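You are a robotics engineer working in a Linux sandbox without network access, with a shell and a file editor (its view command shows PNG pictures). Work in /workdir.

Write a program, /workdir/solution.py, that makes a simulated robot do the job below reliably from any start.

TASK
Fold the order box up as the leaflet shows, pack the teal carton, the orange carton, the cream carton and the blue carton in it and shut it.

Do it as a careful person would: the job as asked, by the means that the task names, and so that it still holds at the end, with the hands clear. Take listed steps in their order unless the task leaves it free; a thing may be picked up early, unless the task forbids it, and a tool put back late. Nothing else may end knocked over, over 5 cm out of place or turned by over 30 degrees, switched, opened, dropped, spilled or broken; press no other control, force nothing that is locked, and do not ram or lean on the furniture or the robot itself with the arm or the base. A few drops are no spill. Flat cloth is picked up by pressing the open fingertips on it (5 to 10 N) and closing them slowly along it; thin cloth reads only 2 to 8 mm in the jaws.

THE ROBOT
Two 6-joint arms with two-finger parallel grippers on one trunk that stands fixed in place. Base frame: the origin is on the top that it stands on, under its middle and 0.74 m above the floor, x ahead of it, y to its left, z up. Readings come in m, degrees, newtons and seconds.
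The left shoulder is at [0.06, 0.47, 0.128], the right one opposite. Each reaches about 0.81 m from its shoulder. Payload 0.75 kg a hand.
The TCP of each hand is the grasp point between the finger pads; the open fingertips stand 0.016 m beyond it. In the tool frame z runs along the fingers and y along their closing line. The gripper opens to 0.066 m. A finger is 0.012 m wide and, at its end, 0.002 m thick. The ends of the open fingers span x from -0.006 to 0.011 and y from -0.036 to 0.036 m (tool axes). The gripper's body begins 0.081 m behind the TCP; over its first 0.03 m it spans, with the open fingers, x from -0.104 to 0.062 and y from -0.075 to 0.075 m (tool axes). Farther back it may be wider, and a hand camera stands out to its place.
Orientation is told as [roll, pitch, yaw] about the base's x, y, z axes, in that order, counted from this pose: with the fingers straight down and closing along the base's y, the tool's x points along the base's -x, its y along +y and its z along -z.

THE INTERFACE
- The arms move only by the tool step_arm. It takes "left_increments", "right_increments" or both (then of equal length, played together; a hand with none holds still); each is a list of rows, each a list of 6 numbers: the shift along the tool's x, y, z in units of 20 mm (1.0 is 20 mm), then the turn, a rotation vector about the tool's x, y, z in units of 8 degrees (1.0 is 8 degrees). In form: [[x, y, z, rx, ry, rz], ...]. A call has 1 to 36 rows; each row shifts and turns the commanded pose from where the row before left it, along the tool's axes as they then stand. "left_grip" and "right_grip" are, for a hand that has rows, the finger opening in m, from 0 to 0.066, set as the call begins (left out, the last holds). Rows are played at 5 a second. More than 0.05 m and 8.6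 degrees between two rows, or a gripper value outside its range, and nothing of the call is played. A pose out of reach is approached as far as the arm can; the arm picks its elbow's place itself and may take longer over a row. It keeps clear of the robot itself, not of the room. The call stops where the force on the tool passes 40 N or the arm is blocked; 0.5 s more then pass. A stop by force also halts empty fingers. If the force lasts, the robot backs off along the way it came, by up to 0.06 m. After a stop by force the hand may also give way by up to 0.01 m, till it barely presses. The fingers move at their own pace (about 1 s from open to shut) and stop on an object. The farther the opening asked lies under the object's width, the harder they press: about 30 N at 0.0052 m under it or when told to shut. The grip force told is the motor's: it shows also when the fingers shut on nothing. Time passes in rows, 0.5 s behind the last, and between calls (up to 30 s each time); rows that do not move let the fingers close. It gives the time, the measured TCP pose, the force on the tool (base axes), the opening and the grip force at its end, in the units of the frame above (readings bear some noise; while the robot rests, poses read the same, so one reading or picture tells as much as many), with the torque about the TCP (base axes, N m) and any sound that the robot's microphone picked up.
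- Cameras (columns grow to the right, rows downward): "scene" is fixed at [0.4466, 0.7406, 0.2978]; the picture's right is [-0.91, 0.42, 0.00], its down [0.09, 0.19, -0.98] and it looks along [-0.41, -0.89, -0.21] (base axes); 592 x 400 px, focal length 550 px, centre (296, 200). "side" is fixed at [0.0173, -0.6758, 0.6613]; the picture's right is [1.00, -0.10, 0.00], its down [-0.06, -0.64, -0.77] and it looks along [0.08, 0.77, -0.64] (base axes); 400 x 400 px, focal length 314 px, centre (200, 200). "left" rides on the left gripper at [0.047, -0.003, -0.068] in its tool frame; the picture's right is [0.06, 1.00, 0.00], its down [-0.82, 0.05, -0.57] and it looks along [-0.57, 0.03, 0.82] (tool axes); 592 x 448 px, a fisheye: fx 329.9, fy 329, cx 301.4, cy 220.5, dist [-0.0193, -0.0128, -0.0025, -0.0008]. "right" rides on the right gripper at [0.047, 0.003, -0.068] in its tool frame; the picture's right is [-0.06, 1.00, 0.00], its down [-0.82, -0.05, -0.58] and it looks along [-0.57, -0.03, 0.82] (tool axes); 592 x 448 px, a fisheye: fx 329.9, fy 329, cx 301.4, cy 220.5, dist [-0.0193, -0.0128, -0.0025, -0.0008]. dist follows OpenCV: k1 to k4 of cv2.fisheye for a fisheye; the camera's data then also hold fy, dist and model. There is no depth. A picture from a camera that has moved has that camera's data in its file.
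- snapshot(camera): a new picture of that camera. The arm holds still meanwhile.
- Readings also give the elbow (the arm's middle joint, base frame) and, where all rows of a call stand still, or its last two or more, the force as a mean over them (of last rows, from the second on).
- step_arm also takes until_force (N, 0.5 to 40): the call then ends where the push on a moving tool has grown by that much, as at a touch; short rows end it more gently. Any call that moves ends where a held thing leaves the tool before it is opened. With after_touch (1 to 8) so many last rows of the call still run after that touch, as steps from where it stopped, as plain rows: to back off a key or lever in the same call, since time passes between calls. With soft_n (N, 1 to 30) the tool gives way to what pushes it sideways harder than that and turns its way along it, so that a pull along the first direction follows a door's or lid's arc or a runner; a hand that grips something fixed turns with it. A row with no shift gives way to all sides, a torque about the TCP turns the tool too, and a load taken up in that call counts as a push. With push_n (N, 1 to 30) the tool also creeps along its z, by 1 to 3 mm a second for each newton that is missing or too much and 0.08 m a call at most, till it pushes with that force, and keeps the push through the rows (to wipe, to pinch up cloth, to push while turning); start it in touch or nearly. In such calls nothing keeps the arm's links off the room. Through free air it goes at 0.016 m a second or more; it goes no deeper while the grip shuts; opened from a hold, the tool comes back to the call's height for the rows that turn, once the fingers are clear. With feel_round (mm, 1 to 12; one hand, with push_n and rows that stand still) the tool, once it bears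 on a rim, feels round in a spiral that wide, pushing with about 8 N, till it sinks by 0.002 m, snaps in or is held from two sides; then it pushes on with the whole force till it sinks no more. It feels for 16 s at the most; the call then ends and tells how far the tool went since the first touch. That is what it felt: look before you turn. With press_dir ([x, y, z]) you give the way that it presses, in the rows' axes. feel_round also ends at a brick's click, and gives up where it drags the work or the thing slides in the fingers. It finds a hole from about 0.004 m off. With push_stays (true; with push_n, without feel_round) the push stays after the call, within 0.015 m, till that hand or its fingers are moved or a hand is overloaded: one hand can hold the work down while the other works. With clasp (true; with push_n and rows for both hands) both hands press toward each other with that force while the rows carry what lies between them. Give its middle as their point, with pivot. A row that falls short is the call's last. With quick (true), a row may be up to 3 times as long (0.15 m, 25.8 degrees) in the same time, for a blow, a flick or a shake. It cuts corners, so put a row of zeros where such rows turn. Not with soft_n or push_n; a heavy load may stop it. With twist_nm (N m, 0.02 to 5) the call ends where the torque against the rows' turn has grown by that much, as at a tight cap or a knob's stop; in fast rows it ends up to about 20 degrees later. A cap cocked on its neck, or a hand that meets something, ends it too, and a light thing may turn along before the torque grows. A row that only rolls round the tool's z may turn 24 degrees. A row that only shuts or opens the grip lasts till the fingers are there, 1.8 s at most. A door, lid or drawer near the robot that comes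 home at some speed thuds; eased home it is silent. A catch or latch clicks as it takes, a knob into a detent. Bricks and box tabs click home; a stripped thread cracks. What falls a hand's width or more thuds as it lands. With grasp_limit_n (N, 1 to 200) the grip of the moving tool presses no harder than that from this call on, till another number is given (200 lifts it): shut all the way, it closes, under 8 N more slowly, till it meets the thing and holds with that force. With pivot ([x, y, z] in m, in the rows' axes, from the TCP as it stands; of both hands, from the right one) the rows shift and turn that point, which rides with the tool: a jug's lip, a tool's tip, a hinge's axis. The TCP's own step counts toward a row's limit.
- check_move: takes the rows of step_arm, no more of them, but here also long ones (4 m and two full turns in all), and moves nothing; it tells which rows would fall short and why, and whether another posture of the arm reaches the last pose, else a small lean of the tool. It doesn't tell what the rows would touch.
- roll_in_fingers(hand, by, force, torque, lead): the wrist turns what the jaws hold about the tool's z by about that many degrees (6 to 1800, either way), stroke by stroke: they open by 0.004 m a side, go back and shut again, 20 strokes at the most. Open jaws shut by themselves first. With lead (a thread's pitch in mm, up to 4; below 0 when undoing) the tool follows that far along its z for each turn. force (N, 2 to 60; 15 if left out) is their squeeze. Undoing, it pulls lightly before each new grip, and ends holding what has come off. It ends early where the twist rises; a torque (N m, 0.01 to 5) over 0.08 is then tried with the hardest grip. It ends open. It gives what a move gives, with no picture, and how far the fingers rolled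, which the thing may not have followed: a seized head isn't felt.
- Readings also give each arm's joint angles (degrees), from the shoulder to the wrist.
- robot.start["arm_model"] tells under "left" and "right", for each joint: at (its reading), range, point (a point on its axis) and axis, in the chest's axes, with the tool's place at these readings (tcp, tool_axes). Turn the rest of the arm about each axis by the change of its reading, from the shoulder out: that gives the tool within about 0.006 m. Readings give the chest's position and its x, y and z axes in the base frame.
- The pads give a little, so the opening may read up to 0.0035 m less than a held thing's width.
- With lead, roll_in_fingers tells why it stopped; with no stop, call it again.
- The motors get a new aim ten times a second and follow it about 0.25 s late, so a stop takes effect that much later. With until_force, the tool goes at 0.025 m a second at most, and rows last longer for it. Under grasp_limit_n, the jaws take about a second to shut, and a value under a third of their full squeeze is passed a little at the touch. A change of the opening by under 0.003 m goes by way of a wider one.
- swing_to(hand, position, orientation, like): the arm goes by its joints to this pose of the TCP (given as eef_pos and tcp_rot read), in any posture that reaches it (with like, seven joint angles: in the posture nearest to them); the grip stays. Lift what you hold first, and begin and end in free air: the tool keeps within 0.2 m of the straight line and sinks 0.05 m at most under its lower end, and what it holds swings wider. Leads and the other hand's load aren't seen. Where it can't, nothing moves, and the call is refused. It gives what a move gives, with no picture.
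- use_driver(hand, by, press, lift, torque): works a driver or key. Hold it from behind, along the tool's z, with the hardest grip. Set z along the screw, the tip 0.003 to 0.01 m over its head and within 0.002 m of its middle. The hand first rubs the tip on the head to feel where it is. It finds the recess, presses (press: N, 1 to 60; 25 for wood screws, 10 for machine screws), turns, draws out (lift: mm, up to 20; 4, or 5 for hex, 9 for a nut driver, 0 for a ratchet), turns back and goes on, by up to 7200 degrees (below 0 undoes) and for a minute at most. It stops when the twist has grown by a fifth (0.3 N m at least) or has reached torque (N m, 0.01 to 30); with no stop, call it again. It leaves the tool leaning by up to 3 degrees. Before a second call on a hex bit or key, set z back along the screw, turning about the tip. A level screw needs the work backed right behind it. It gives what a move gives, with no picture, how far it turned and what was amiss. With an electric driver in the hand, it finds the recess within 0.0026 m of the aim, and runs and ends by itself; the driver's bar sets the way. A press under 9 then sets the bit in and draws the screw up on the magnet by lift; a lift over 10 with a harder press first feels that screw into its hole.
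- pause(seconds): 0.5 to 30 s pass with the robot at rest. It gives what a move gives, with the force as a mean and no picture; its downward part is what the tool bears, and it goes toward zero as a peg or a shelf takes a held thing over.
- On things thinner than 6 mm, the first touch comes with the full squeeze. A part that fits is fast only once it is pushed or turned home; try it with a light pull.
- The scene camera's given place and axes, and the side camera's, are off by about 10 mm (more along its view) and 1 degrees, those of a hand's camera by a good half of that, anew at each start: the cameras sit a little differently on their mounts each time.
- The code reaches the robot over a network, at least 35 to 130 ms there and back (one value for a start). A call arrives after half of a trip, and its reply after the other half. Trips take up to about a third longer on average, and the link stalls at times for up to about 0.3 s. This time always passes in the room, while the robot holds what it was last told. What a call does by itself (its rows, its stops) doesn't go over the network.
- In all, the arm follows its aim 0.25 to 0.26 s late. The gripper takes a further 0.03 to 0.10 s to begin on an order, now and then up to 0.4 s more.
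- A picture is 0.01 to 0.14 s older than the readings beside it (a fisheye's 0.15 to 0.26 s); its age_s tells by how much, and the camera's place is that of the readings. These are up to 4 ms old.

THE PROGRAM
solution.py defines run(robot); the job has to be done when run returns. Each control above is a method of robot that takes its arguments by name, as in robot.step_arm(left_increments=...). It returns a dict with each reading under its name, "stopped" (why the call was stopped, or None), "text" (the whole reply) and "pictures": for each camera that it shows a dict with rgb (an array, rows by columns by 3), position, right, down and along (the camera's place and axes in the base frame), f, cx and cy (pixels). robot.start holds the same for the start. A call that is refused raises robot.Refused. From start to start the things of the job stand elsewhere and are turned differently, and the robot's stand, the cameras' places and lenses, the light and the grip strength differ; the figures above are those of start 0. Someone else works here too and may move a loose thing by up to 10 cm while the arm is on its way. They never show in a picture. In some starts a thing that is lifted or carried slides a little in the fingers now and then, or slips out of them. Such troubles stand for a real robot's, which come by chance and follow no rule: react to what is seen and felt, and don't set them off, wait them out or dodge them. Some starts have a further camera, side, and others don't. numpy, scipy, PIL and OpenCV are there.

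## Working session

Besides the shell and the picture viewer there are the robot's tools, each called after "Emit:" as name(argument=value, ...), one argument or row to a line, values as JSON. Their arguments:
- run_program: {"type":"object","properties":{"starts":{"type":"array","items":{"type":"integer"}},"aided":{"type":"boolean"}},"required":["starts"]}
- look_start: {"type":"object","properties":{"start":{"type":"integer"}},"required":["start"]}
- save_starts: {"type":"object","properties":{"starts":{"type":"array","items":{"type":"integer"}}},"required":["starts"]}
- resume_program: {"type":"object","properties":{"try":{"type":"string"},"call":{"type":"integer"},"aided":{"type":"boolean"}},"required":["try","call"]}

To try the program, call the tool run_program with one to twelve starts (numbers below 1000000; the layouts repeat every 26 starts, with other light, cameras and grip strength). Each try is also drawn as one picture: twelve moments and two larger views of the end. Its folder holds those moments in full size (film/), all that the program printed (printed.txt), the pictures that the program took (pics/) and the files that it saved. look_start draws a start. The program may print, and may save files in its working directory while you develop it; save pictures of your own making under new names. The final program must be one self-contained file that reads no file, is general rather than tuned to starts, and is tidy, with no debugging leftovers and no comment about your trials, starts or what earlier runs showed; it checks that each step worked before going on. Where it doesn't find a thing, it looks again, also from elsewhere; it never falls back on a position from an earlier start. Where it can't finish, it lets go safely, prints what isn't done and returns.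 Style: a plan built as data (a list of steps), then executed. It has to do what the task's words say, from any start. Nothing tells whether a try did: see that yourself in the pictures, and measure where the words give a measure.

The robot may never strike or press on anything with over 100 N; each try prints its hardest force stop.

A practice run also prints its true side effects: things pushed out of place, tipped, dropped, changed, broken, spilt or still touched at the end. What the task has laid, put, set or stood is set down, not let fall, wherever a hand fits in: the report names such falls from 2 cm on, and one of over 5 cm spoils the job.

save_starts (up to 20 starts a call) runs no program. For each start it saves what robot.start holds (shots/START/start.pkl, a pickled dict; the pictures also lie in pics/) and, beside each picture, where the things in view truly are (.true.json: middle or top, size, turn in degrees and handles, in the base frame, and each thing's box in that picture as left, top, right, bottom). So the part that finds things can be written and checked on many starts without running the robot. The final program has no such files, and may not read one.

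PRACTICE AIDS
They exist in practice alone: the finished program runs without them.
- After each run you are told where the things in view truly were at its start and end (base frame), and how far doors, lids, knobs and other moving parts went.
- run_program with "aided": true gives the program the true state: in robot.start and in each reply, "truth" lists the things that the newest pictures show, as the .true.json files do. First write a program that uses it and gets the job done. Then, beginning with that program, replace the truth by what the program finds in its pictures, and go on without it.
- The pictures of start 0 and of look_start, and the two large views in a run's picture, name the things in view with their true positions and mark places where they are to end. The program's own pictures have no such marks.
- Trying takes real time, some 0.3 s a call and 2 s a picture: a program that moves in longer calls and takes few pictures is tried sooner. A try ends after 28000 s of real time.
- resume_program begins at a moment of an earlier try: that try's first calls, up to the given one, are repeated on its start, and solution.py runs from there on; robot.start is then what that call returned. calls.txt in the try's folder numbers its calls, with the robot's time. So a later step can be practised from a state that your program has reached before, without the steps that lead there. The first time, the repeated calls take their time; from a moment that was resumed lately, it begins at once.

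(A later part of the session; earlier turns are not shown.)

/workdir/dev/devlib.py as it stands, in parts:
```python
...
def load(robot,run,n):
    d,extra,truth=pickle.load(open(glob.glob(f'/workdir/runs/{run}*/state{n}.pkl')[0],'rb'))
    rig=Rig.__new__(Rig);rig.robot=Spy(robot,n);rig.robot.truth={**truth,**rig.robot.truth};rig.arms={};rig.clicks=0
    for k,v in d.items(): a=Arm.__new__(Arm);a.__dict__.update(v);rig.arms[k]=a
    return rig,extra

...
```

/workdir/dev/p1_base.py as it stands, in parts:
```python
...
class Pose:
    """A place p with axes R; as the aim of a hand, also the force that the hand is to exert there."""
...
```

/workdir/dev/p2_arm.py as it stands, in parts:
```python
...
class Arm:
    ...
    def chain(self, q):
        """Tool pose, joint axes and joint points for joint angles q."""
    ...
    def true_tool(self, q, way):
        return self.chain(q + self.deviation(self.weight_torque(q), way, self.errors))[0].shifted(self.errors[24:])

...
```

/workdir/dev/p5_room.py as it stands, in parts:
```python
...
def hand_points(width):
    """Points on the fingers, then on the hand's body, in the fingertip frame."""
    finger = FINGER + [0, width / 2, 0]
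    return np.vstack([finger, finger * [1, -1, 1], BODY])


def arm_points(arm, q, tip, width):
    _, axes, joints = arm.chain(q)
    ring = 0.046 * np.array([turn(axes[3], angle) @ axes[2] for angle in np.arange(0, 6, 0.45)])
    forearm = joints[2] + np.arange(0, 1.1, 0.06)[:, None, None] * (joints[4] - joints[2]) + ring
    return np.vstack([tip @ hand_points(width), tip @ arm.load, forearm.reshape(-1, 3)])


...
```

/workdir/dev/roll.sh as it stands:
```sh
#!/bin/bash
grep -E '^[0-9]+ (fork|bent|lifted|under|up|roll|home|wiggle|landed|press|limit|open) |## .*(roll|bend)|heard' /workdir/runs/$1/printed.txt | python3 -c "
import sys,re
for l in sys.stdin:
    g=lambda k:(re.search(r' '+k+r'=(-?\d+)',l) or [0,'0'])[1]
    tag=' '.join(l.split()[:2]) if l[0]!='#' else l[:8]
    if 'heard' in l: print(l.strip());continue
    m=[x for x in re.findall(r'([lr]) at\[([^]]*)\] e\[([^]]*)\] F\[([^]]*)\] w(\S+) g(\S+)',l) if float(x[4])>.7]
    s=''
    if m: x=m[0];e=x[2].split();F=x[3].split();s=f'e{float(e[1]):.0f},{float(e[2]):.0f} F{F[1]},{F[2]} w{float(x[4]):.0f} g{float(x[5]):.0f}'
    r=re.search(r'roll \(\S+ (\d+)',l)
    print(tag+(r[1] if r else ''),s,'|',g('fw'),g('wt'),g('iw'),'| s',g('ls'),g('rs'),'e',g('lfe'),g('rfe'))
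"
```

```bash
cd /workdir; grep -vE '^[0-9]+ (ear|top|land|held|fork|half|bent|lifted) |^   over|^prise' runs/057_start7/printed.txt | cut -c1-210 | sed -n '1,110p'
```

```text
   misses [0.46 0.62 0.24 0.27 0.4  0.61 0.51 0.64 0.35 0.6  0.56 0.66 0.44 0.68] [0.94 0.93 0.96 0.95 0.95 0.94 0.85 0.9  1.   1.   0.98 0.97 0.93 0.96]
   off [0.42 0.63 0.  ] -1.0154147534453861
   room [ 110.03 -248.36    0.  ] -97.0154147534454 -0.06185361732914585 0.44973844686180914
## 34 t=39 cpu=5 survey box [0.135, 0.042, 0.002] -90.0 t0 
STATE 34
   [-0.49 -0.43  0.32  3.79 -2.24  1.5 ] [-3.    1.56  2.05] [-0.32  0.35 -0.18] [-0.1   1.44 -0.93]
   [-1.   -0.41  0.2   1.7   0.83  1.58] [-6.02 -1.15  5.68] [-0.06 -0.69  0.16] [ 0.1  -1.44 -0.73]
total 86 flsu:20 
   ->(24,8,110)n16 toll0/0 frsu:15 trfei:20 
   ->(26,4,20)n9 toll0/0 trbei:20 tlbei:20 tlfei:20 bfwu:15 riwiis:20 cbw:20 
   ->(20,-8,-10)n6 toll0/0 ffu:20 flwu:15 frwu:13 rl:16 ptc:20 poc:20 pcc:20 pbc:20 sl:20
   use room 20 l c5 [-115    0    4] z[ 0.1  0.  -1. ] x[-0. -1. -0.] q5 34 || r c8 [13  0  3] z[-0.6 -0.3 -0.7] x[-0.5  0.9 -0. ] q5 34
   !! the robot refuses: it found no way there; nothing moved
## 61 t=126 cpu=125 fold the left side up box [0.135, 0.041, 0.002] -91.0 t0 lbe=-35 ls=92 lfe=-35
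STATE 61
   shift [136.  39.] -92 -> [240.  80.] 110 16
   use room 20 l c0 [-95   0  28] z[-0.  0. -1.] x[ 0. -1.  0.] q5 57
   use room 15 l c7 [115   0   4] z[-0.1  0.  -1. ] x[ 0. -1. -0.] q5 29 || r c5 [-13   0   3] z[ 0.5  0.  -0.9] x[0.9 0.  0.5] q5 44
## 97 t=203 cpu=128 fold the right side up box [0.239, 0.081, 0.002] 112.0 t0 lbe=-35 ls=92 lfe=-35 rbe=-33 rs=92 rfe=-33
STATE 97
   use room 17 l c0 [  96 -104   34] z[-0.  0. -1.] x[0. 1. 0.] q5 54 || r c7 [  0 170   3] z[ 0.4  0.2 -0.9] x[ 0.5 -0.9 -0. ] q5 47
## 114 t=233 cpu=128 turn the right front ear in box [0.238, 0.083, 0.002] 112.0 t0 lbe=-34 ls=92? lfe=-35? rbe=-33? rs=90 rfe=87
STATE 114
   shift [240.  79.] 111 -> [260.  40.] 20 9
   use room 20 r c0 [-95   0  28] z[-0.  0. -1.] x[0. 1. 0.] q5 65
   use room 19 l c0 [ 96 104  34] z[-0.  0. -1.] x[0. 1. 0.] q5 60 || r c1 [-50   0   3] z[ 0.   0.3 -1. ] x[ 1. -0. -0.] q5 51
## 142 t=283 cpu=130 turn the right back ear in box [0.259, 0.04, 0.002] 20.0 t0 lbe=-34 ls=92 lfe=-34 rbe=86 rs=88 rfe=87
STATE 142
   use room 19 l c0 [-96 104  34] z[ 0.  0. -1.] x[0. 1. 0.] q5 58 || r c3 [  0 -40   3] z[ 0.   0.3 -1. ] x[-0.   1.   0.3] q5 53
## 162 t=316 cpu=130 turn the left back ear in box [0.258, 0.04, 0.002] 21.0 t0 lbe=87 ls=88 lfe=-33 rbe=86 rs=88 rfe=87
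STATE 162
   use room 20 r c0 [ -96 -104   34] z[ 0.  0. -1.] x[0. 1. 0.] q5 60 || l c4 [  0 170   3] z[ 0.  0. -1.] x[ 0.9 -0.5  0. ] q5 47
## 179 t=343 cpu=130 turn the left front ear in box [0.252, 0.038, 0.002] 19.0 t0 lbe=87 ls=89 lfe=87 rbe=86? rs=88? bw=-1 rfe=87?
STATE 179
   use room 8 r c0 [   0 -143    4] z[ 0.   0.1 -1. ] x[-1. -0. -0.] q5 44 || l c5 [30 35  3] z[ 0.2 -0.4 -0.9] x[ 0.4 -0.7  0.5] q5 21
## 207 t=394 cpu=131 bend the front wall up box [0.25, 0.04, 0.002] 18.0 t0 lbe=87 ls=89 lfe=87 rbe=86 rs=88 rfe=87 fw=27 wt=4 iw=57
STATE 207
   use room 20 r c2 [  30 -109   46] z[ 0.   0.7 -0.7] x[-1. -0. -0.] q5 46 || l c11 [-35  16   3] z[-0.  -0.3 -1. ] x[ 1. -0. -0.] q5 39 || l c5 [-60 -66  54] z[ 0.4 -0.2 -0.9] x[-0.4 -0.9 -0. ] q5 66
216 under r at[ 29 -86  38] e[-0.5 -0.  -0.2] F[-8 -6  2] w65.8 g0.1 box [0.25, 0.04, 0.002] 18.0 t0 lbe=87 ls=89 lfe=87 rbe=86 rs=88 rfe=87 fw=27 wt=4 iw=57
217 up r at[ 27 -53  78] e[-3.   1.8 -0.9] F[ 3 -2  3] w66.1 g0.6 box [0.25, 0.04, 0.002] 18.0 t0 lbe=87 ls=89 lfe=90 rbe=86 rs=88 rfe=90 fw=89 wt=4 iw=57
218 roll (0.051, 56, 0.057) r at[ 27 -55  75] e[-3.2  3.6  0.7] F[2 0 3] w57.1 g0.3 box [0.25, 0.04, 0.001] 18.0 t0 lbe=87 ls=89 lfe=90 rbe=86 rs=88 rfe=90 fw=90 wt=4 iw=57
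219 roll (0.051, 56, 0.047) r at[ 27 -58  73] e[-3.1  4.1  2.5] F[2 0 3] w47.3 g0.6 box [0.25, 0.04, 0.001] 18.0 t0 lbe=87 ls=89 lfe=90 rbe=86 rs=88 rfe=90 fw=90 wt=4 iw=57
220 roll (0.045, 40, 0.047) r at[ 27 -53  65] e[-3.2  4.4  5.5] F[ -9 -11   5] w47.3 g0.1 box [0.25, 0.04, 0.001] 18.0 t0 lbe=87 ls=89 lfe=90 rbe=86 rs=88 rfe=90 fw=90 wt=4 iw=57
221 roll (0.036, 24, 0.047) r at[ 27 -50  43] e[-2.6  3.2 -0.1] F[-8 -9  2] w47.3 g0.0 box [0.25, 0.04, 0.001] 18.0 t0 lbe=87 ls=89 lfe=90 rbe=86 rs=88 rfe=90 fw=90 wt=8 iw=90
222 roll (0.029, 13, 0.041) r at[ 28 -53  33] e[-2.3  1.9 -0.4] F[ -7 -10   3] w38.6 g0.1 box [0.25, 0.04, 0.001] 18.0 t0 lbe=87 ls=89 lfe=90 rbe=86 rs=88 rfe=90 fw=90 wt=11 iw=110
223 roll (0.025, 6, 0.032) r at[ 27 -57  25] e[-2.8  2.6 -1.6] F[-8 -9  2] w35.1 g1.3 box [0.25, 0.04, 0.001] 18.0 t0 lbe=87 ls=89 lfe=90 rbe=86 rs=88 rfe=89 fw=88 wt=11 iw=127
224 roll (0.02, 2, 0.022) r at[ 27 -60  22] e[-3.1  4.3  1.7] F[0 2 9] w22.6 g2.7 box [0.25, 0.04, 0.001] 18.0 t0 lbe=87 ls=89 lfe=90 rbe=86 rs=89 rfe=90 fw=90 wt=19 iw=134
225 roll (0.016, 0, 0.013) r at[ 27 -62  21] e[-2.8  6.1  4.9] F[-8 -7 10] w16.2 g22.6 box [0.25, 0.04, 0.001] 18.0 t0 lbe=87 ls=89 lfe=90 rbe=86 rs=89 rfe=90 fw=91 wt=31 iw=132
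226 home l at[-35  16   3] e[ 0.2 -0.2 -0. ] F[ 1  0 23] w0.0 g21.2 | r at[ 27 -64  19] e[-3.1  4.1  5.6] F[-8 -7 12] w12.5 g28.1 box [0.25, 0.04, 0.001] 18.0 t0 lbe=87 ls=90 lfe=90 rbe=86 rs=89 rfe=90 fw=91 wt
227 wiggle -12 l at[-35  16   3] e[ 0.2 -0.1  0. ] F[ 1  2 23] w0.0 g21.9 | r at[ 27 -66  18] e[-2.7  2.2  2.1] F[ 5  6 11] w8.7 g19.5 box [0.25, 0.04, 0.001] 18.0 t0 lbe=87 ls=90 lfe=90 rbe=86 rs=90 rfe=90 fw=
   !! the robot refuses: it found no way there; nothing moved
  !! 231 ['left hand out of reach, approached as far as the arm can: row 8 (row 8: the arm would meet the other arm; short by 0.019 m and 0.0 degrees)']
roll the inner wall into its slots: a move was cut short: out of reach
  !! 232 ['left hand out of reach, approached as far as the arm can: row 1 (row 1: the arm would meet the other arm; short by 0.022 m and 3.0 degrees)']
  !! 233 ['left hand out of reach, approached as far as the arm can: row 1 (row 1: the arm would meet the other arm; short by 0.017 m and 2.0 degrees)']
  !! 234 ['left hand out of reach, approached as far as the arm can: row 1 (row 1: the arm would meet the other arm; short by 0.023 m and 3.0 degrees)']
   !! the robot refuses: it found no way there; nothing moved
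  !! 235 ['left hand out of reach, approached as far as the arm can: row 1 (row 1: the arm would meet the other arm; short by 0.015 m and 2.0 degrees)']
## 235 t=433 cpu=132 roll the inner wall into its slots box [0.25, 0.041, 0.002] 18.0 t0 lbe=87 ls=90 lfe=90 rbe=86 rs=90 rfe=90 fw=90 wt=59 iw=120
STATE 235
   use room 20 r c4 [  0 -68  25] z[ 0.7  0.  -0.7] x[ 0.7 -0.   0.7] q5 44 || l c1 [ 0 88  3] z[-0.1 -0.2 -1. ] x[-0.5 -0.8  0.3] q5 39
crease the back wall: the right arm finds no free way
## 250 t=454 cpu=135 crease the back wall box [0.251, 0.041, 0.002] 18.0 t0 lbe=87 ls=90? lfe=89 rbe=86 rs=90 rfe=89 fw=52 wt=34 iw=76
   use room 20 r c4 [  0 -68  25] z[ 0.7  0.  -0.7] x[ 0.7 -0.   0.7] q5 44 || l c1 [ 0 88  3] z[-0.1 -0.2 -1. ] x[-0.5 -0.8  0.3] q5 39
264 tip l at[ 0 89  4] e[ 0.4  1.4 -0.5] F[ 2 -2 24] w0.0 g21.8 | r at[ -1 -53  71] e[-1.1  0.2  1.8] F[ -4 -11   0] w0.0 g19.9 box [0.252, 0.043, 0.002] 19.0 t0 lbe=87 ls=90 lfe=87 rbe=86 rs=90? rfe=87 fw=45 w
265 tip l at[ 0 89  4] e[ 0.4  1.4 -0.5] F[ 2 -2 24] w0.0 g21.2 | r at[  0 -32 102] e[ 0.3 -0.   2.8] F[ -5 -14   0] w0.0 g19.5 box [0.252, 0.043, 0.002] 19.0 t0 lbe=87 ls=90 lfe=87 rbe=86 rs=90? rfe=87 fw=45 w
267 back l at[ 0 89  4] e[ 0.4  1.3 -0.1] F[ 2 -2 24] w0.0 g21.9 | r at[ -1 -58  54] e[-1.   2.   0.4] F[ 4 11 -2] w0.0 g19.7 box [0.252, 0.043, 0.002] 19.0 t0 lbe=87 ls=90 lfe=87 rbe=86 rs=90? rfe=87 fw=42 wt=
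## 272 t=486 cpu=135 crease the back wall box [0.252, 0.043, 0.002] 19.0 t0 lbe=87 ls=90 lfe=87 rbe=86 rs=90? rfe=87 fw=41 wt=30 iw=71
   shift [253.  39.] 18 -> [ 320. -100.] 50 7
   use room 20 r c0 [-96   0  28] z[-0.  0. -1.] x[0. 1. 0.] q5 56
   use room 20 r c3 [-70 -68  25] z[ 0.3  0.  -1. ] x[-1.   0.  -0.3] q5 37 || l c3 [ 0 88  3] z[-0.  -0.5 -0.9] x[-0.  -0.9  0.5] q5 35
  !! 296 ['stopped in row 6 (right hand): the force on the tool passed its limit at 43 N (the readings are from after the stop); the commanded pose is now the measured one']
crease the back wall: a move was cut short: stopped in row 6 (right hand): the force on the tool passed its limit at 43 N (the readings are from after the stop); the commanded pose is now the measured one
## 304 t=527 cpu=136 crease the back wall box [0.322, -0.097, 0.002] 51.0 t0 lbe=87 ls=91 lfe=88 rbe=86 rs=91? rfe=88? fw=41 wt=34 iw=76
   shift [ 321. -102.] 50 -> [200. -80.] -10 7
   use room 20 r c1 [-96   0  28] z[-0.   0.3 -1. ] x[-0.  -1.  -0.3] q5 39
   use room 16 r c2 [-70 -68  25] z[ 0.  0. -1.] x[ 1. -0.  0.] q5 54 || l c1 [ 0 88  3] z[-0.1 -0.2 -1. ] x[-0.5 -0.8  0.3] q5 55
  !! 327 ['stopped in row 6 (right hand): the force on the tool passed its limit at 48 N (the readings are from after the stop); the commanded pose is now the measured one']
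crease the back wall: a move was cut short: stopped in row 6 (right hand): the force on the tool passed its limit at 48 N (the readings are from after the stop); the commanded pose is now the measured one
## 335 t=564 cpu=137 crease the back wall box [0.202, -0.078, 0.002] -9.0 t0 lbe=87 ls=90 lfe=90 rbe=86 rs=91 rfe=88? fw=41 wt=34 iw=76
   shift [201. -81.] -10 -> [300. -80.] 0 5
   use room 20 r c0 [96  0 28] z[ 0.  0. -1.] x[ 0. -1. -0.] q5 63
   use room 20 r c3 [-70 -68  25] z[ 0.3  0.  -1. ] x[ 1.  -0.   0.3] q5 50 || l c1 [ 0 88  3] z[-0.2 -0.1 -1. ] x[-0.8 -0.5  0.3] q5 71
  !! 359 ['stopped in row 6 (right hand): the force on the tool passed its limit at 49 N (the readings are from after the stop); the commanded pose is now the measured one']
crease the back wall: a move was cut short: stopped in row 6 (right hand): the force on the tool passed its limit at 49 N (the readings are from after the stop); the commanded pose is now the measured one
## 367 t=604 cpu=139 crease the back wall box [0.295, -0.073, 0.002] 0.0 t0 lbe=87 ls=91 lfe=89 rbe=86 rs=91 rfe=88? fw=41 wt=34 iw=76
STATE 367
GAVE UP it does not work
## 377 t=620 cpu=139 END box [0.295, -0.073, 0.002] 0.0 t0 lbe=87? ls=91? lfe=89 rbe=86? rs=91? rfe=88 fw=41 wt=34 iw=76
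```

```bash
cd /workdir; for s in 0 1 2 4 6; do echo "== $s"; grep -E '^[a-z].*: |^  !!' runs/057_start$s/printed.txt | grep -v click | cut -c1-170; grep -E '^## ' runs/057_start$s/printed.txt | awk '{printf "%s%s%s ", $5,$7,$8} END {print ""}'; done; for s in 0 2; do dev/roll.sh 057_start$s | tail -n +4 | head -24; done
```

```text
== 0
  !! 255 ['stopped in row 2 (right hand): the held thing left the tool; the commanded pose is now the measured one']
  !! 256 ['stopped in row 1 (right hand): the held thing left the tool; the commanded pose is now the measured one']
survey[0.152,-0.13, foldleftside foldrightside turnrightfront turnrightback turnleftback turnleftfront bendfrontwall rollinnerwall creasebackwall foldflapup foldleftwing foldrightwing raiselidbox packtealcarton packorangecarton packcreamcarton packbluecarton shutlidbox END[0.217,-0.039, 
== 1
  !! 236 ['stopped in row 2 (right hand): the held thing left the tool; the commanded pose is now the measured one']
  !! 393 ['stopped (left hand): the held thing left the tool; the commanded pose is now the measured one']
pack the teal carton: the left arm did not arrive: stopped (left hand): the held thing left the tool; the commanded pose is now the measured one
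pack the blue carton: the fingers have missed the blue carton
survey[0.17,-0.095, foldleftside foldrightside turnrightfront turnrightback turnleftback turnleftfront bendfrontwall rollinnerwall creasebackwall foldflapup foldleftwing foldrightwing raiselidbox packtealcarton packtealcarton packorangecarton packcreamcarton packbluecarton packbluecarton shutlidbox END[0.218,-0.041, 
== 2
survey[0.154,0.023, foldleftside foldrightside turnrightfront turnrightback turnleftback turnleftfront bendfrontwall rollinnerwall creasebackwall foldflapup foldleftwing foldrightwing raiselidbox packtealcarton packorangecarton packcreamcarton packbluecarton shutlidbox END[0.341,-0.099, 
== 4
  !! 90 ['stopped in row 13 (left hand): the force on the tool passed its limit at 40 N (the readings are from after the stop); the commanded pose is now the measured one
fold the right side up: a move was cut short: stopped in row 13 (left hand): the force on the tool passed its limit at 40 N (the readings are from after the stop); the co
survey[0.14,-0.13, foldleftside foldrightside foldrightside turnrightfront turnrightback turnleftback turnleftfront bendfrontwall rollinnerwall rollinnerwall creasebackwall foldflapup foldflapup foldflapup foldleftwing foldrightwing raiselidbox packtealcarton packorangecarton packcreamcarton packbluecarton shutlidbox END[0.206,-0.079, 
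== 6
roll the inner wall into its slots: the fingers have caught the inner wall's edge
roll the inner wall into its slots: the fingers have caught the inner wall's edge
survey[0.188,0.041, foldleftside foldrightside turnrightfront turnrightback turnleftback turnleftfront bendfrontwall rollinnerwall rollinnerwall rollinnerwall creasebackwall foldflapup foldleftwing foldrightwing raiselidbox packtealcarton packorangecarton packcreamcarton packbluecarton shutlidbox END[0.357,-0.058, 
## 225 t  | 31 6 49 | s 89 88 e 88 85
247 under e-2,-1 F-10,-3 w66 g0 | 31 6 49 | s 88 88 e 88 85
248 up e1,-3 F-4,0 w66 g0 | 89 6 49 | s 88 87 e 90 90
249 roll56 e3,0 F6,2 w57 g0 | 89 6 49 | s 88 87 e 90 90
250 roll56 e3,1 F5,2 w47 g0 | 90 6 49 | s 88 87 e 90 90
251 roll40 e3,5 F-8,3 w47 g0 | 89 7 51 | s 88 87 e 90 90
252 roll24 e4,0 F-7,1 w47 g0 | 90 14 83 | s 88 87 e 90 90
253 roll13 e3,0 F-5,1 w39 g0 | 90 18 102 | s 88 87 e 90 90
254 roll6 e3,-2 F-4,1 w35 g1 | 88 17 121 | s 88 87 e 90 89
257 roll2 e4,3 F-3,0 w22 g8 | 90 18 134 | s 89 89 e 90 90
258 roll0 e5,5 F3,11 w15 g15 | 91 35 130 | s 89 89 e 90 90
259 home e1,5 F2,10 w9 g26 | 91 52 125 | s 90 89 e 90 90
265 landed e-3,7 F0,-5 w8 g14 | 90 59 120 | s 90 90 e 90 90
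266 press e-3,4 F1,4 w8 g14 | 90 62 117 | s 90 90 e 90 90
267 limit e-2,3 F0,4 w9 g10 | 90 71 109 | s 90 90 e 90 90
!! 268 ['heard: click, click']
268 limit e-2,2 F0,3 w9 g7 | 90 80 101 | s 90 90 e 90 90
269 open e-2,6 F0,-5 w54 g0 | 91 82 98 | s 90 90 e 90 90
## 273 t  | 90 81 98 | s 90 90 e 90 90
## 204 t  | 25 2 63 | s 89 88 e 88 86
213 under e-1,0 F-5,2 w66 g0 | 25 2 63 | s 89 88 e 88 86
214 up e1,-2 F-4,2 w66 g0 | 90 2 63 | s 89 87 e 90 90
215 roll56 e4,0 F-1,2 w57 g1 | 90 2 63 | s 89 87 e 90 90
216 roll56 e4,2 F0,4 w48 g1 | 90 2 63 | s 89 87 e 90 90
217 roll40 e4,6 F-12,6 w48 g0 | 90 2 63 | s 89 87 e 90 90
218 roll24 e3,1 F-7,1 w48 g0 | 89 6 92 | s 89 87 e 92 90
219 roll13 e2,-1 F-8,1 w40 g0 | 90 8 113 | s 89 87 e 90 90
220 roll6 e2,-1 F-8,4 w30 g2 | 90 9 131 | s 89 87 e 90 90
221 roll2 e4,2 F-6,5 w24 g7 | 90 16 134 | s 89 88 e 90 90
222 roll0 e6,4 F-6,7 w19 g15 | 90 28 132 | s 89 89 e 90 90
223 home e4,4 F-4,10 w15 g18 | 91 39 128 | s 89 89 e 90 90
224 wiggle e3,1 F6,8 w12 g14 | 91 47 125 | s 89 89 e 90 90
225 wiggle e2,1 F6,-3 w9 g20 | 91 55 123 | s 90 89 e 90 90
231 landed e2,3 F3,-4 w8 g20 | 90 59 120 | s 90 89 e 90 90
232 press e2,2 F1,12 w8 g20 | 90 60 119 | s 90 89 e 90 90
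!! 233 ['heard: click, click']
233 limit e2,0 F0,9 w9 g10 | 90 81 100 | s 90 89 e 90 90
234 limit e2,-0 F-4,7 w9 g6 | 90 85 95 | s 90 89 e 90 90
235 open e1,-1 F2,-6 w55 g0 | 90 87 94 | s 90 89 e 90 90
## 239 t  | 89 85 94 | s 90 89 e 90 90
```

```bash
cd /workdir; echo == 6; dev/roll.sh 057_start6 | head -36; echo == 4;  dev/roll.sh 057_start4 | head -30; grep -B1 -E '^[0-9]+ under' runs/057_start6/printed.txt | cut -c1-200
```

```text
== 6
191 fork e4,1 F7,2 w2 g25 | 11 9 28 | s 88 90 e 87 86
193 bent e-3,-6 F-11,11 w2 g25 | 0 6 107 | s 88 90 e 87 86
195 lifted e2,-2 F-18,-6 w2 g25 | 67 2 43 | s 88 90 e 88 88
## 201 t  | 31 2 55 | s 88 90 e 88 87
210 under e-1,-0 F-7,2 w66 g0 | 31 2 55 | s 88 90 e 88 87
211 up e0,-1 F-3,4 w66 g0 | 88 2 55 | s 88 89 e 89 90
212 roll56 e2,-1 F0,2 w57 g0 | 88 2 55 | s 88 89 e 90 90
213 roll56 e3,1 F1,4 w47 g0 | 90 2 55 | s 88 89 e 90 90
214 roll40 e4,5 F-10,3 w47 g0 | 90 2 55 | s 88 89 e 90 90
215 roll24 e5,16 F-18,17 w47 g1 | 91 4 70 | s 88 89 e 102 102
216 roll13 e3,0 F-9,4 w42 g3 | 82 9 116 | s 88 89 e 89 89
217 roll6 e5,-6 F-5,-2 w37 g24 | 84 6 125 | s 89 90 e 89 89
218 roll2 e9,-2 F-3,0 w36 g21 | 85 4 128 | s 90 90 e 89 89
## 226 t  | 50 2 70 | s 89 90 e 89 87
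235 under e-1,-2 F-6,2 w66 g0 | 50 2 70 | s 89 90 e 89 87
236 up e2,-1 F-1,4 w66 g1 | 90 2 70 | s 89 89 e 90 90
237 roll56 e4,-1 F2,3 w57 g0 | 90 2 70 | s 89 89 e 90 90
238 roll56 e4,1 F-1,4 w47 g0 | 90 2 70 | s 89 89 e 90 90
239 roll40 e4,5 F-12,5 w47 g1 | 90 2 70 | s 89 89 e 90 90
240 roll24 e3,-2 F-9,2 w47 g0 | 89 6 95 | s 88 89 e 90 90
241 roll13 e2,-3 F-10,2 w42 g2 | 85 8 117 | s 88 89 e 90 89
242 roll6 e1,-1 F-11,5 w40 g22 | 75 2 120 | s 90 90 e 92 92
## 250 t  | 51 3 70 | s 89 91 e 90 88
272 under e-2,-1 F-2,4 w66 g0 | 51 3 70 | s 89 90 e 89 88
273 up e2,-2 F-3,2 w66 g0 | 90 3 70 | s 89 90 e 90 90
274 roll56 e4,-1 F-2,3 w57 g0 | 90 3 70 | s 89 90 e 90 90
275 roll56 e4,-1 F-2,3 w47 g1 | 90 3 70 | s 89 90 e 90 90
276 roll40 e4,-1 F-4,-6 w48 g1 | 90 3 70 | s 89 90 e 90 90
277 roll24 e4,-1 F-5,0 w47 g0 | 90 5 90 | s 89 90 e 90 90
278 roll13 e2,-4 F-5,2 w41 g0 | 88 8 116 | s 89 90 e 90 90
279 roll6 e4,-6 F-3,1 w34 g14 | 87 8 129 | s 89 90 e 89 90
280 roll2 e5,-2 F-5,5 w23 g7 | 90 16 138 | s 90 90 e 90 90
281 roll0 e6,1 F1,10 w17 g20 | 91 30 133 | s 90 90 e 90 90
282 home e4,-0 F-2,9 w12 g21 | 91 44 128 | s 90 91 e 90 90
283 wiggle e2,-1 F-4,2 w8 g21 | 91 57 122 | s 91 91 e 90 90
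289 landed e2,-1 F1,6 w8 g15 | 90 60 120 | s 91 91 e 90 90
== 4
223 fork e-4,-0 F0,1 w2 g25 | 5 4 42 | s 88 90 e 86 86
225 bent e4,2 F-1,17 w2 g25 | 0 4 108 | s 88 90 e 86 86
227 lifted e-2,1 F-6,-7 w2 g25 | 54 4 55 | s 88 89 e 86 87
## 233 t  | 24 3 61 | s 88 89 e 86 86
254 under e-3,1 F-10,-3 w66 g0 | 26 3 61 | s 88 89 e 86 86
255 up e3,-2 F-3,0 w66 g0 | 90 3 61 | s 87 89 e 90 90
256 roll56 e5,1 F3,2 w57 g0 | 90 4 61 | s 87 89 e 90 90
257 roll56 e5,4 F6,4 w46 g0 | 88 4 61 | s 87 89 e 89 90
258 roll40 e4,11 F-8,8 w46 g0 | 88 4 61 | s 87 89 e 90 90
259 roll24 e-20,18 F-14,20 w48 g2 | 61 1 65 | s 87 89 e 89 87
260 roll13 e-18,8 F-5,4 w42 g1 | 52 1 63 | s 87 89 e 89 86
261 roll6 e0,-4 F-6,-2 w32 g0 | 70 1 59 | s 87 88 e 89 88
262 roll2 e-0,-6 F-6,-4 w25 g1 | 72 1 49 | s 87 88 e 89 88
263 roll0 e3,-2 F-1,6 w12 g4 | 77 0 38 | s 87 88 e 88 88
264 home e5,-3 F4,7 w7 g9 | 84 -2 27 | s 88 88 e 89 89
270 landed e-5,2 F-2,-4 w6 g16 | 87 -4 24 | s 87 88 e 89 89
271 press e-4,-0 F-2,7 w6 g16 | 87 -4 22 | s 87 58 e 89 89
272 limit e-4,-0 F-2,7 w6 g11 | 87 -4 22 | s 87 58 e 89 88
273 limit e-4,-0 F-2,6 w7 g6 | 86 -2 23 | s 87 57 e 89 88
274 press e-4,-1 F-2,6 w7 g7 | 85 -2 23 | s 87 56 e 89 88
275 open e0,-0 F0,-6 w55 g0 | 53 1 41 | s 87 56 e 88 86
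## 279 t  | 49 1 42 | s 87 73 e 88 86
302 under e-1,0 F-8,-2 w66 g0 | 48 1 43 | s 87 73 e 88 86
303 up e4,-1 F-4,2 w66 g0 | 90 1 43 | s 87 74 e 90 92
304 roll56 e4,1 F3,1 w57 g0 | 90 4 43 | s 87 74 e 90 92
305 roll56 e5,3 F6,3 w47 g0 | 89 4 43 | s 87 74 e 90 90
306 roll40 e4,9 F-8,8 w46 g0 | 89 4 48 | s 87 74 e 90 91
307 roll24 e3,11 F-3,10 w48 g2 | 87 7 80 | s 87 76 e 89 93
308 roll13 e3,20 F-3,30 w43 g4 | 92 8 90 | s 86 80 e 120 98
309 roll6 e5,11 F2,14 w32 g3 | 89 25 115 | s 90 84 e 90 90
   use room 20 r c2 [  30 -109   46] z[ 0.   0.7 -0.7] x[-1. -0. -0.] q5 40 || l c7 [-35   3   3] z[-0.  -0.5 -0.9] x[-0.  -0.9  0.5] q5 34 || l c5 [-60 -66  54] z[ 0.4 -0.2 -0.9] x[-0.4 -0.9 -0. ] q5
210 under r at[ 31 -86  41] e[ 1.1 -1.2 -0.4] F[-8 -7  2] w66.0 g0.1 box [0.355, 0.006, 0.002] 0.0 t0 lbe=86 ls=88 lfe=88 rbe=86 rs=90 fw=31 wt=2 iw=55 rfe=87
--
   use room 20 r c2 [  30 -109   46] z[ 0.   0.7 -0.7] x[-1. -0. -0.] q5 39 || l c7 [-35   3   3] z[-0.  -0.5 -0.9] x[-0.  -0.9  0.5] q5 34 || l c5 [-78 -66  54] z[ 0.6  0.  -0.8] x[-0. -1. -0.] q5 70
235 under r at[ 31 -79  51] e[ 0.7 -1.2 -1.9] F[-7 -6  2] w65.7 g0.0 box [0.354, 0.005, 0.002] -1.0 t0 lbe=86 ls=89 lfe=89 rbe=86 rs=90 fw=50 wt=2 iw=70 rfe=87
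--
   use room 17 r c2 [  30 -109   46] z[ 0.   0.7 -0.7] x[-1. -0. -0.] q5 61 || l c11 [-35  16   3] z[-0.  -0.3 -1. ] x[ 1. -0. -0.] q5 51 || l c8 [-60 -66  54] z[ 0.5 -0.5 -0.8] x[-0.7 -0.7 -0. ] q5 5
272 under r at[ 30 -79  52] e[ 0.2 -1.6 -1.1] F[ 1 -2  4] w66.0 g0.0 box [0.335, -0.036, 0.002] 21.0 t0 lbe=86 ls=89 lfe=89 rbe=86 rs=90 fw=51 wt=3 iw=70 rfe=88
```

```bash
cd /workdir; cat > dev/flap.sh <<'EOF'
#!/bin/bash
sed -n "/^## .*$2/,/^## .*$3/p" /workdir/runs/$1/printed.txt | python3 -c "
import sys,re
for l in sys.stdin:
    if 'STATE' in l[:9]: continue
    g=lambda k:(re.search(r' '+k+r'=(-?\d+\??)',l) or [0,'0'])[1]
    b=re.search(r'box \[(\S+), (\S+), (\S+)\] (\S+) (t\d+)',l)
    if not b: print(l.rstrip()[:170]);continue
    m=re.findall(r'([lr]) at\[([^]]*)\] e\[([^]]*)\] F\[([^]]*)\] w(\S+) g(\S+)',l)
    s=' '.join(f\"{x[0]}({','.join(x[1].split())}) e{float(x[2].split()[2]):.0f} F{x[3].split()[2]}\" for x in m)
    print(' '.join(l.split()[:3])[:22],s,'|',b[5],'bw',g('bw'),'l',g('l'),'w',g('llw'),g('rlw'),'f',g('lf'))
"
EOF
chmod +x dev/flap.sh; dev/flap.sh 057_start4 'crease the back' 'left wing' | head -60; sed -n '/^## .*left side/,/^## .*right side/p' runs/057_start4/printed.txt | cut -c1-260;  sed -n '/^## .*raise/,/^## .*pack the teal/p;/^## .*pack the cream/,/^## .*pack the blue/p' runs/057_start1/printed.txt | cut -c1-150
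```

```text
## 359 t=612  | t0 bw 12 l 0 w 0 0 f 0
   use room 20 l c0 [-50 283  19] z[ 0.  -0.6 -0.8] x[ 1.  0. -0.] q5 54 || r c3 [  0 207   3] z[-0.5  0.  -0.9] x[-0.9 -0.   0.5] q5 61
364 lid down r(0,207,4) e3 F9 | t11 bw 11 l 0 w 0 0 f 0
369 land -0.1 l(-49,282,19) e2 F7 | t6 bw 11 l 0 w 0 0 f 0
370 top l l(-49,269,22) e-2 F-5 r(1,209,17) e1 F-5 | t5 bw 11 l 0 w 0 0 f 0
371 pressed l l(-47,262,30) e3 F-5 r(1,205,3) e-1 F24 | t10 bw 10 l 0 w 0 0 f 0
372 first 0 l(-49,257,37) e3 F-6 r(1,205,3) e-1 F23 | t10 bw 10 l 0 w 0 0 f 0
373 first 0 l(-50,250,42) e3 F-5 r(1,205,4) e-0 F23 | t10 bw 10 l 0 w 0 0 f 0
374 first 0 l(-51,241,46) e3 F-7 r(1,205,4) e-0 F25 | t10 bw 10 l 0 w 0 0 f 0
over 5 117.51863599218  | t10 bw 10 l 0 w 0 0 f 0
376 held l l(-53,221,47) e-0 F1 r(1,205,4) e-0 F24 | t10 bw 10 l 0 w 0 0 f 0
## 381 t=648  | t0 bw 10 l 0 w 0 0 f 0
   use room 20 l c0 [-50 283  19] z[ 0.  -0.6 -0.8] x[ 1.  0. -0.] q5 53 || r c3 [  0 207   3] z[-0.5  0.  -0.9] x[-0.9 -0.   0.5] q5 61
385 lid down r(0,207,4) e3 F8 | t10 bw 10 l 0 w 0 0 f 0
390 land -0.3 l(-50,283,19) e2 F10 | t5 bw 10 l 0 w 0 0 f 0
391 top l l(-50,269,21) e-2 F-5 r(1,207,17) e1 F-5 | t5 bw 10 l 0 w 0 0 f 0
392 pressed l l(-50,264,29) e1 F-7 r(1,205,3) e-0 F28 | t10 bw 10 l 0 w 0 0 f 16
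393 first 0 l(-51,258,36) e3 F-6 r(1,205,3) e-0 F28 | t10 bw 10 l 0 w 0 0 f 2
394 first 0 l(-52,251,42) e3 F-6 r(1,205,3) e-0 F27 | t10 bw 10 l 0 w 0 0 f 2
395 first 0 l(-52,242,45) e2 F-6 r(1,205,4) e-0 F28 | t10 bw 10 l 0 w 0 0 f 2
over 5 115.57614287742  | t10 bw 10 l 0 w 0 0 f 2
397 held l l(-53,222,47) e-1 F0 r(1,205,4) e-0 F27 | t10 bw 10 l 0 w 0 0 f 2
## 402 t=676  | t0 bw 10 l 0 w 0 0 f 2
   shift [ 109. -172.] -37 -> [  60. -180.] -80 4
   use room 20 r c0 [  0 -68  25] z[ 0.  0. -1.] x[ 1. -0.  0.] q5 50
   use room 15 r c2 [ 50 281  16] z[ 0.  -0.5 -0.8] x[-1.  0. -0.] q5 89 || l c3 [  0 207   3] z[ 0.4  0.2 -0.9] x[0.8 0.4 0.5] q5 45
416 lid down l(1,206,7) e6 F8 | t10 bw 10 l 0 w 0 0 f 2
423 land -2.3 r(51,279,14) e-0 F2 | t5 bw 10 l 0 w 0 0 f 2
424 top l l(1,205,20) e1 F-2 r(50,264,18) e-1 F-2 | t5 bw 10 l 0 w 0 0 f 2
425 pressed l l(0,203,6) e-1 F26 r(49,261,24) e-1 F-6 | t10 bw 10 l 0 w 0 0 f 21
426 first 0 l(0,203,6) e-1 F26 r(49,259,30) e-1 F-6 | t10 bw 10 l 0 w 0 0 f 31
427 first 0 l(-1,203,6) e-1 F27 r(49,255,35) e0 F-4 | t10 bw 10 l 0 w 0 0 f 40
428 first 0 l(-1,204,6) e-1 F25 r(50,246,41) e1 F-3 | t10 bw 10 l 0 w 0 0 f 56
over 5 105.31164689521  | t10 bw 10 l 0 w 0 0 f 94
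over 6 114.37314400332  | t10 bw 10 l 0 w 0 0 f 102
431 held l l(-1,204,6) e-1 F24 r(51,220,44) e-0 F-1 | t10 bw 10 l 0 w 0 0 f 102
## 436 t=727  | t0 bw 10 l 0 w 0 0 f 55
   use room 20 l c5 [-125  181   19] z[ 0.6 -0.3 -0.8] x[ 0.4  0.9 -0. ] q5 32 || r c6 [-12 190   3] z[-0.7  0.  -0.7] x[-0. -1. -0.] q5 35
441 lid down r(-13,189,3) e2 F9 | t10 bw 10 l 0 w 0 0 f 55
446 land 0.4 l(-124,183,20) e2 F9 | t5 bw 10 l 0 w 0 0 f 55
447 top l l(-108,184,23) e-1 F1 r(-14,190,16) e1 F-4 | t4 bw 10 l 0 w 0 0 f 55
448 pressed l l(-104,182,29) e1 F-8 r(-13,190,2) e-0 F25 | t10 bw 10 l 0 w 20 2 f 55
449 first 0 l(-103,182,33) e-4 F-7 r(-13,190,2) e-0 F23 | t10 bw 10 l 0 w 25 2 f 55
450 first 2 l(-91,183,46) e2 F-1 r(-13,190,2) e-0 F24 | t10 bw 10 l 0 w 53 2 f 55
451 first 0 l(-80,183,48) e1 F1 r(-13,190,2) e-0 F24 | t10 bw 10 l 0 w 71 2 f 55
over 5 153.84487195656  | t10 bw 10 l 0 w 147 2 f 55
over 6 160.94206212471  | t10 bw 10 l 0 w 155 2 f 55
454 held l l(-46,183,31) e-4 F5 r(-14,190,2) e-0 F25 | t10 bw 10 l 0 w 157 1 f 55
## 459 t=768  | t0 bw 10 l 0 w 93 1 f 55
## 77 t=151 cpu=90 fold the left side up box [0.214, -0.124, 0.002] 98.0 t0 lfe=-21 ls=89 lbe=-21
STATE 77
   use room 15 l c5 [115   0   4] z[-0.1  0.  -1. ] x[ 0.  1. -0.] q5 32 || r c5 [-13   0   3] z[ 0.5  0.  -0.9] x[0.9 0.  0.5] q5 27
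  !! 90 ['stopped in row 13 (left hand): the force on the tool passed its limit at 40 N (the readings are from after the stop); the commanded pose is now the measured one']
fold the right side up: a move was cut short: stopped in row 13 (left hand): the force on the tool passed its limit at 40 N (the readings are from after the stop); the commanded pose is now the measured one
## 98 t=184 cpu=91 fold the right side up box [0.215, -0.127, 0.002] 98.0 t0 lfe=-21 ls=89 lbe=-21 rs=8
## 385 t=669 cpu=98 raise the lid box [0.218, -0.041, 0.002] -151.0 t0 lfe=90 ls=90? lbe=86? bw=43 llw=91? fw=90 rfe=90 wt=78 l=8 rs=90 iw=101 lf=61 r
STATE 385
   use room 19 l c3 [-37 -24  12] z[ 0.   0.2 -1. ] x[-0.  -1.  -0.2] q5 50
   use room 20 l c0 [ -63 -190   43] z[ 0.  0. -1.] x[-0.4 -0.9  0. ] q5 57
   carton teal [0.181, 0.156, 0.014] 94.0 0 in box [ -63.15 -190.24    4.  ] -115
390 down l at[ -64 -189   15] e[-0.7  0.8  2. ] F[2 2 4] w66.1 g0.0 box [0.218, -0.041, 0.002] -151.0 t0 lfe=90 ls=90? lbe=86? bw=43? llw=91 fw=90 rfe
391 grip l at[ -65 -191   12] e[-1.8 -0.7 -0.5] F[1 0 4] w41.4 g16.1 box [0.218, -0.041, 0.002] -151.0 t0 lfe=90 ls=90? lbe=86? bw=43? llw=91 fw=90 rf
  !! 393 ['stopped (left hand): the held thing left the tool; the commanded pose is now the measured one']
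pack the teal carton: the left arm did not arrive: stopped (left hand): the held thing left the tool; the commanded pose is now the measured one
## 401 t=686 cpu=99 pack the teal carton box [0.218, -0.041, 0.002] -151.0 t0 lfe=90 ls=90? lbe=86? bw=43? llw=91 fw=90 rfe=90 wt=78 l=8 rs=90? iw=101
## 453 t=752 cpu=100 pack the cream carton box [0.218, -0.041, 0.002] -151.0 t0 lfe=90? ls=90? lbe=86 bw=42 llw=91? fw=90 rfe=90 wt=78 l=8 rs=90 iw=10
STATE 453
   use room 19 l c3 [-37 -24  12] z[ 0.   0.2 -1. ] x[-0.  -1.  -0.2] q5 50
   use room 20 l c3 [ -19 -305   43] z[ 0.1  0.2 -1. ] x[-0.4 -0.9 -0.2] q5 42
   carton blue [0.087, 0.235, 0.014] 94.0 0 in box [ -19.23 -304.91    4.  ] -115
458 down l at[ -19 -305   13] e[0.1 0.2 0.4] F[1 2 4] w66.1 g0.0 box [0.218, -0.041, 0.002] -151.0 t0 lfe=90 ls=90 lbe=86? bw=42? llw=91? fw=90 rfe=90
459 grip l at[ -20 -305   12] e[-0.8 -0.4 -1.5] F[1 4 3] w0.0 g25.5 box [0.218, -0.041, 0.002] -151.0 t0 lfe=90 ls=90 lbe=86? bw=42? llw=91? fw=90 rfe
pack the blue carton: the fingers have missed the blue carton
## 466 t=769 cpu=100 pack the blue carton box [0.218, -0.041, 0.002] -151.0 t0 lfe=90 ls=90? lbe=86? bw=42? llw=91 fw=90 rfe=90 wt=78 l=8 rs=90? iw=10
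```

```bash
cd /workdir; grep -h '^prise' runs/057_*/printed.txt | sed 's/ at\[.*-> / -> /; s/box \[.*t[0-9]* //' | cut -c1-150; for s in 0 1 2 4 6; do grep -E '^## ' runs/057_start$s/printed.txt | sed -n '/roll/,$p' | sed -E 's/.*cpu=[0-9]+ ([a-z]+).* wt=([0-9]+).*/\1\2/' | tr '\n' ' '; echo; done; sed -n '/^## 466/,/^## /p' runs/057_start1/printed.txt | grep carton | cut -c1-120
cat > tmp/g1.py <<'EOF'
import sys; sys.path.insert(0,'/workdir/dev')
from devlib import *
L=pickle.load(open('runs/057_start7/log.pkl','rb'))
d,extra,truth=pickle.load(open('runs/057_start7/state235.pkl','rb'))
A={}
for k,v in d.items(): a=Arm.__new__(Arm);a.__dict__.update(v);A[k]=a
for e in L:
    if len(e)==2 and 229<=e[0]<=235:
        for mode in('true','read','cmd'):
            P={}
            for k,a in A.items():
                q=e[1][k]['qc' if mode=='cmd' else 'q'];t=(a.true_tool(q,a.way) if mode=='true' else a.chain(q)[0])@Pose(TIP)
                P[k]=arm_points(a,q,t,e[1][k]['w'])
            dd,i=cKDTree(P['left']).query(P['right']);j=dd.argmin()
            H=hand_points(0)
            print(e[0],mode,round(dd[j]*1e3),'R',H[j]*1e3 if j<len(H) else 'fore','L',H[i[j]]*1e3 if i[j]<len(H) else 'fore',end=' | ')
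        print()
EOF
python3 tmp/g1.py
```

```text
prise z0=1.2 g5.8 N14 -> g9.9 w46 at[-39.01  -0.67  26.6 ] ls=33
prise z0=0.6 g5.0 g6.5 N17 -> g11.1 w53 at[-31.81  -1.9   32.57] rs=42 lfe=-28 ls=91 lbe=-28
prise z0=-1.6 g4.2 g6.6 N19 -> g6.1 w42 at[-80.94   1.27  33.9 ] rfe=85 iw=32 wt=22 rs=90 lfe=88 rbe=86 ls=89 lbe=86
prise z0=0.5 g5.7 N14 -> g9.9 w44 at[-38.19   0.85  25.53] ls=31
prise z0=0.9 g6.8 N14 -> g9.8 w54 at[-36.28   0.76  30.08] lfe=-19 ls=88 lbe=-19 rs=37
prise z0=-0.5 g4.4 g6.1 N19 -> g7.2 w41 at[-81.23   1.98  35.51] lfe=87 ls=89 lbe=86 rfe=87 wt=30 rs=90 iw=20 rbe=86
prise z0=0.4 g5.5 N14 -> g12.1 w45 at[-36.52  -0.43  28.16] ls=35
prise z0=0.7 g4.7 g6.3 N18 -> g11.5 w45 at[-36.16  -1.54  26.45] lbe=-36 ls=92 rs=32 lfe=-36
prise z0=1.0 g4.7 g6.6 N18 -> g2.0 w21 at[-46.14   7.43  42.09] lbe=86 rbe=86 ls=89 rs=88 lfe=89 rfe=86 fw=3 wt=12 iw=84
prise z0=0.3 g3.9 g6.2 N20 -> g10.6 w51 at[-36.51  -0.56  25.52] ls=32
prise z0=-0.8 g4.4 g6.1 N19 -> g2.2 w11 at[-47.04  -1.18  34.81] lfe=86 ls=88 iw=80 wt=14 fw=3 lbe=82 rfe=86 rs=90 rbe=86
prise z0=0.3 g5.8 N14 -> g10.8 w44 at[-39.56   0.01  25.72] ls=32
prise z0=0.9 g6.0 N14 -> g0.0 w22 at[-8.82  0.76 27.91] lbe=-17 ls=88 lfe=-17 rs=12
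prise z0=0.4 g4.6 g6.5 N18 -> g9.9 w29 at[-77.85  -3.21  35.11] lbe=86 ls=88 lfe=87 rbe=86 rs=90 wt=12 iw=37 rfe=86
prise z0=0.1 g6.3 N14 -> g10.6 w50 at[-38.83  -0.2   25.79] ls=33
prise z0=0.3 g6.3 N14 -> g10.7 w46 at[-35.39  -0.98  27.03] lbe=-35 ls=92 lfe=-35 rs=34
prise z0=0.8 g4.1 g7.1 N20 -> g1.7 w32 at[-50.03   7.05  44.42] lbe=87 ls=89 lfe=87 rbe=86 rs=88 rfe=87 fw=1 wt=14 iw=76
roll81 crease76 fold76 fold76 fold76 raise73 pack73 pack73 pack73 pack73 shut73 ## 517 t=879 cpu=105 END box [0.217, -0.039, 0.002] -150.0 t0 rfe=90? iw=106? wt=73 fw=90 rs=89 lfe=90 rbe=89 ls=90? bw=88 lbe=89 llw=94? l=94 lf=86? rlw=96 
roll84 crease79 fold79 fold79 fold79 raise78 pack78 pack78 pack78 pack78 pack78 pack78 shut78 ## 514 t=838 cpu=101 END box [0.218, -0.041, 0.002] -150.0 t0 lfe=90 ls=90? lbe=89 bw=87 llw=91? fw=90 rfe=90? wt=78 l=93 rs=90 iw=101? lf=87? rlw=95 rbe=89 
roll85 crease80 fold80 fold80 fold80 raise80 pack80 pack80 pack80 pack80 shut80 ## 462 t=771 cpu=152 END box [0.341, -0.099, 0.002] 20.0 t0 llw=92 lbe=89? rlw=92? rbe=89? ls=90 rs=89? lfe=90 rfe=90 bw=87? l=93 lf=87 fw=90 wt=80 iw=99 
roll1 roll85 crease81 fold81 fold81 fold80 fold80 fold80 raise78 pack78 pack78 pack78 pack78 shut78 ## 612 t=1006 cpu=120 END box [0.206, -0.079, 0.002] -160.0 t0 lfe=90? ls=90 iw=101? wt=78 fw=90? lbe=90 bw=88 rfe=90? rs=90 rbe=89 llw=92 l=94 lf=85? rlw=93 
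roll2 roll3 roll84 crease82 fold82 fold80 fold80 raise80 pack80 pack80 pack80 pack80 shut80 ## 518 t=815 cpu=156 END box [0.357, -0.058, 0.002] 21.0 t0 lbe=89? ls=90 llw=96 rlw=93? lfe=90 rbe=89? rs=90? fw=90 wt=80 iw=99 bw=87? rfe=90 l=94 lf=86 
## 466 t=769 cpu=100 pack the blue carton box [0.218, -0.041, 0.002] -151.0 t0 lfe=90 ls=90? lbe=86? bw=42? llw=91 fw=90
   carton blue [0.165, 0.177, 0.014] 96.0 0 in box [ -59.33 -216.36    4.  ] -113
   carton blue [0.269, -0.057, 0.013] 120.0 0 in box [-36.85  38.72   3.  ] -89
   carton [-36.85  38.72   3.  ]
   carton blue [0.269, -0.057, 0.013] 120.0 0 in box [-36.85  38.72   3.  ] -89
## 483 t=790 cpu=100 pack the blue carton box [0.218, -0.041, 0.002] -151.0 t0 lfe=90 ls=90 lbe=86 bw=42 llw=91 fw=90 rf
229 true 19 R fore L [  16.   75. -117.] | 229 read 15 R [  32.32   23.57 -165.  ] L [  16.    75.  -103.5] | 229 cmd 15 R [  32.32   23.57 -185.  ] L [  16.    75.  -103.5] | 
230 true 165 R fore L [ 16. -75. -90.] | 230 read 163 R fore L [ 16. -75. -90.] | 230 cmd 15 R [  32.32   23.57 -185.  ] L [  16.    75.  -103.5] | 
231 true 15 R fore L [  16.   -75.  -103.5] | 231 read 11 R fore L [   0.67  -75.   -103.5 ] | 231 cmd 2 R fore L [-14.67 -75.   -90.  ] | 
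232 true 15 R fore L [  16.   -75.  -103.5] | 232 read 11 R fore L [   0.67  -75.   -103.5 ] | 232 cmd 34 R fore L [ 16. -75. -90.] | 
233 true 15 R fore L [  16.   -75.  -103.5] | 233 read 11 R fore L [   0.67  -75.   -103.5 ] | 233 cmd 18 R fore L [ 16. -75. -90.] | 
234 true 15 R fore L [  16.   -75.  -103.5] | 234 read 11 R fore L [   0.67  -75.   -103.5 ] | 234 cmd 4 R fore L [ 16. -75. -90.] | 
235 true 15 R fore L [  16.   -75.  -103.5] | 235 read 11 R fore L [   0.67  -75.   -103.5 ] | 235 cmd 5 R fore L [  0.67 -75.   -90.  ] | 
```

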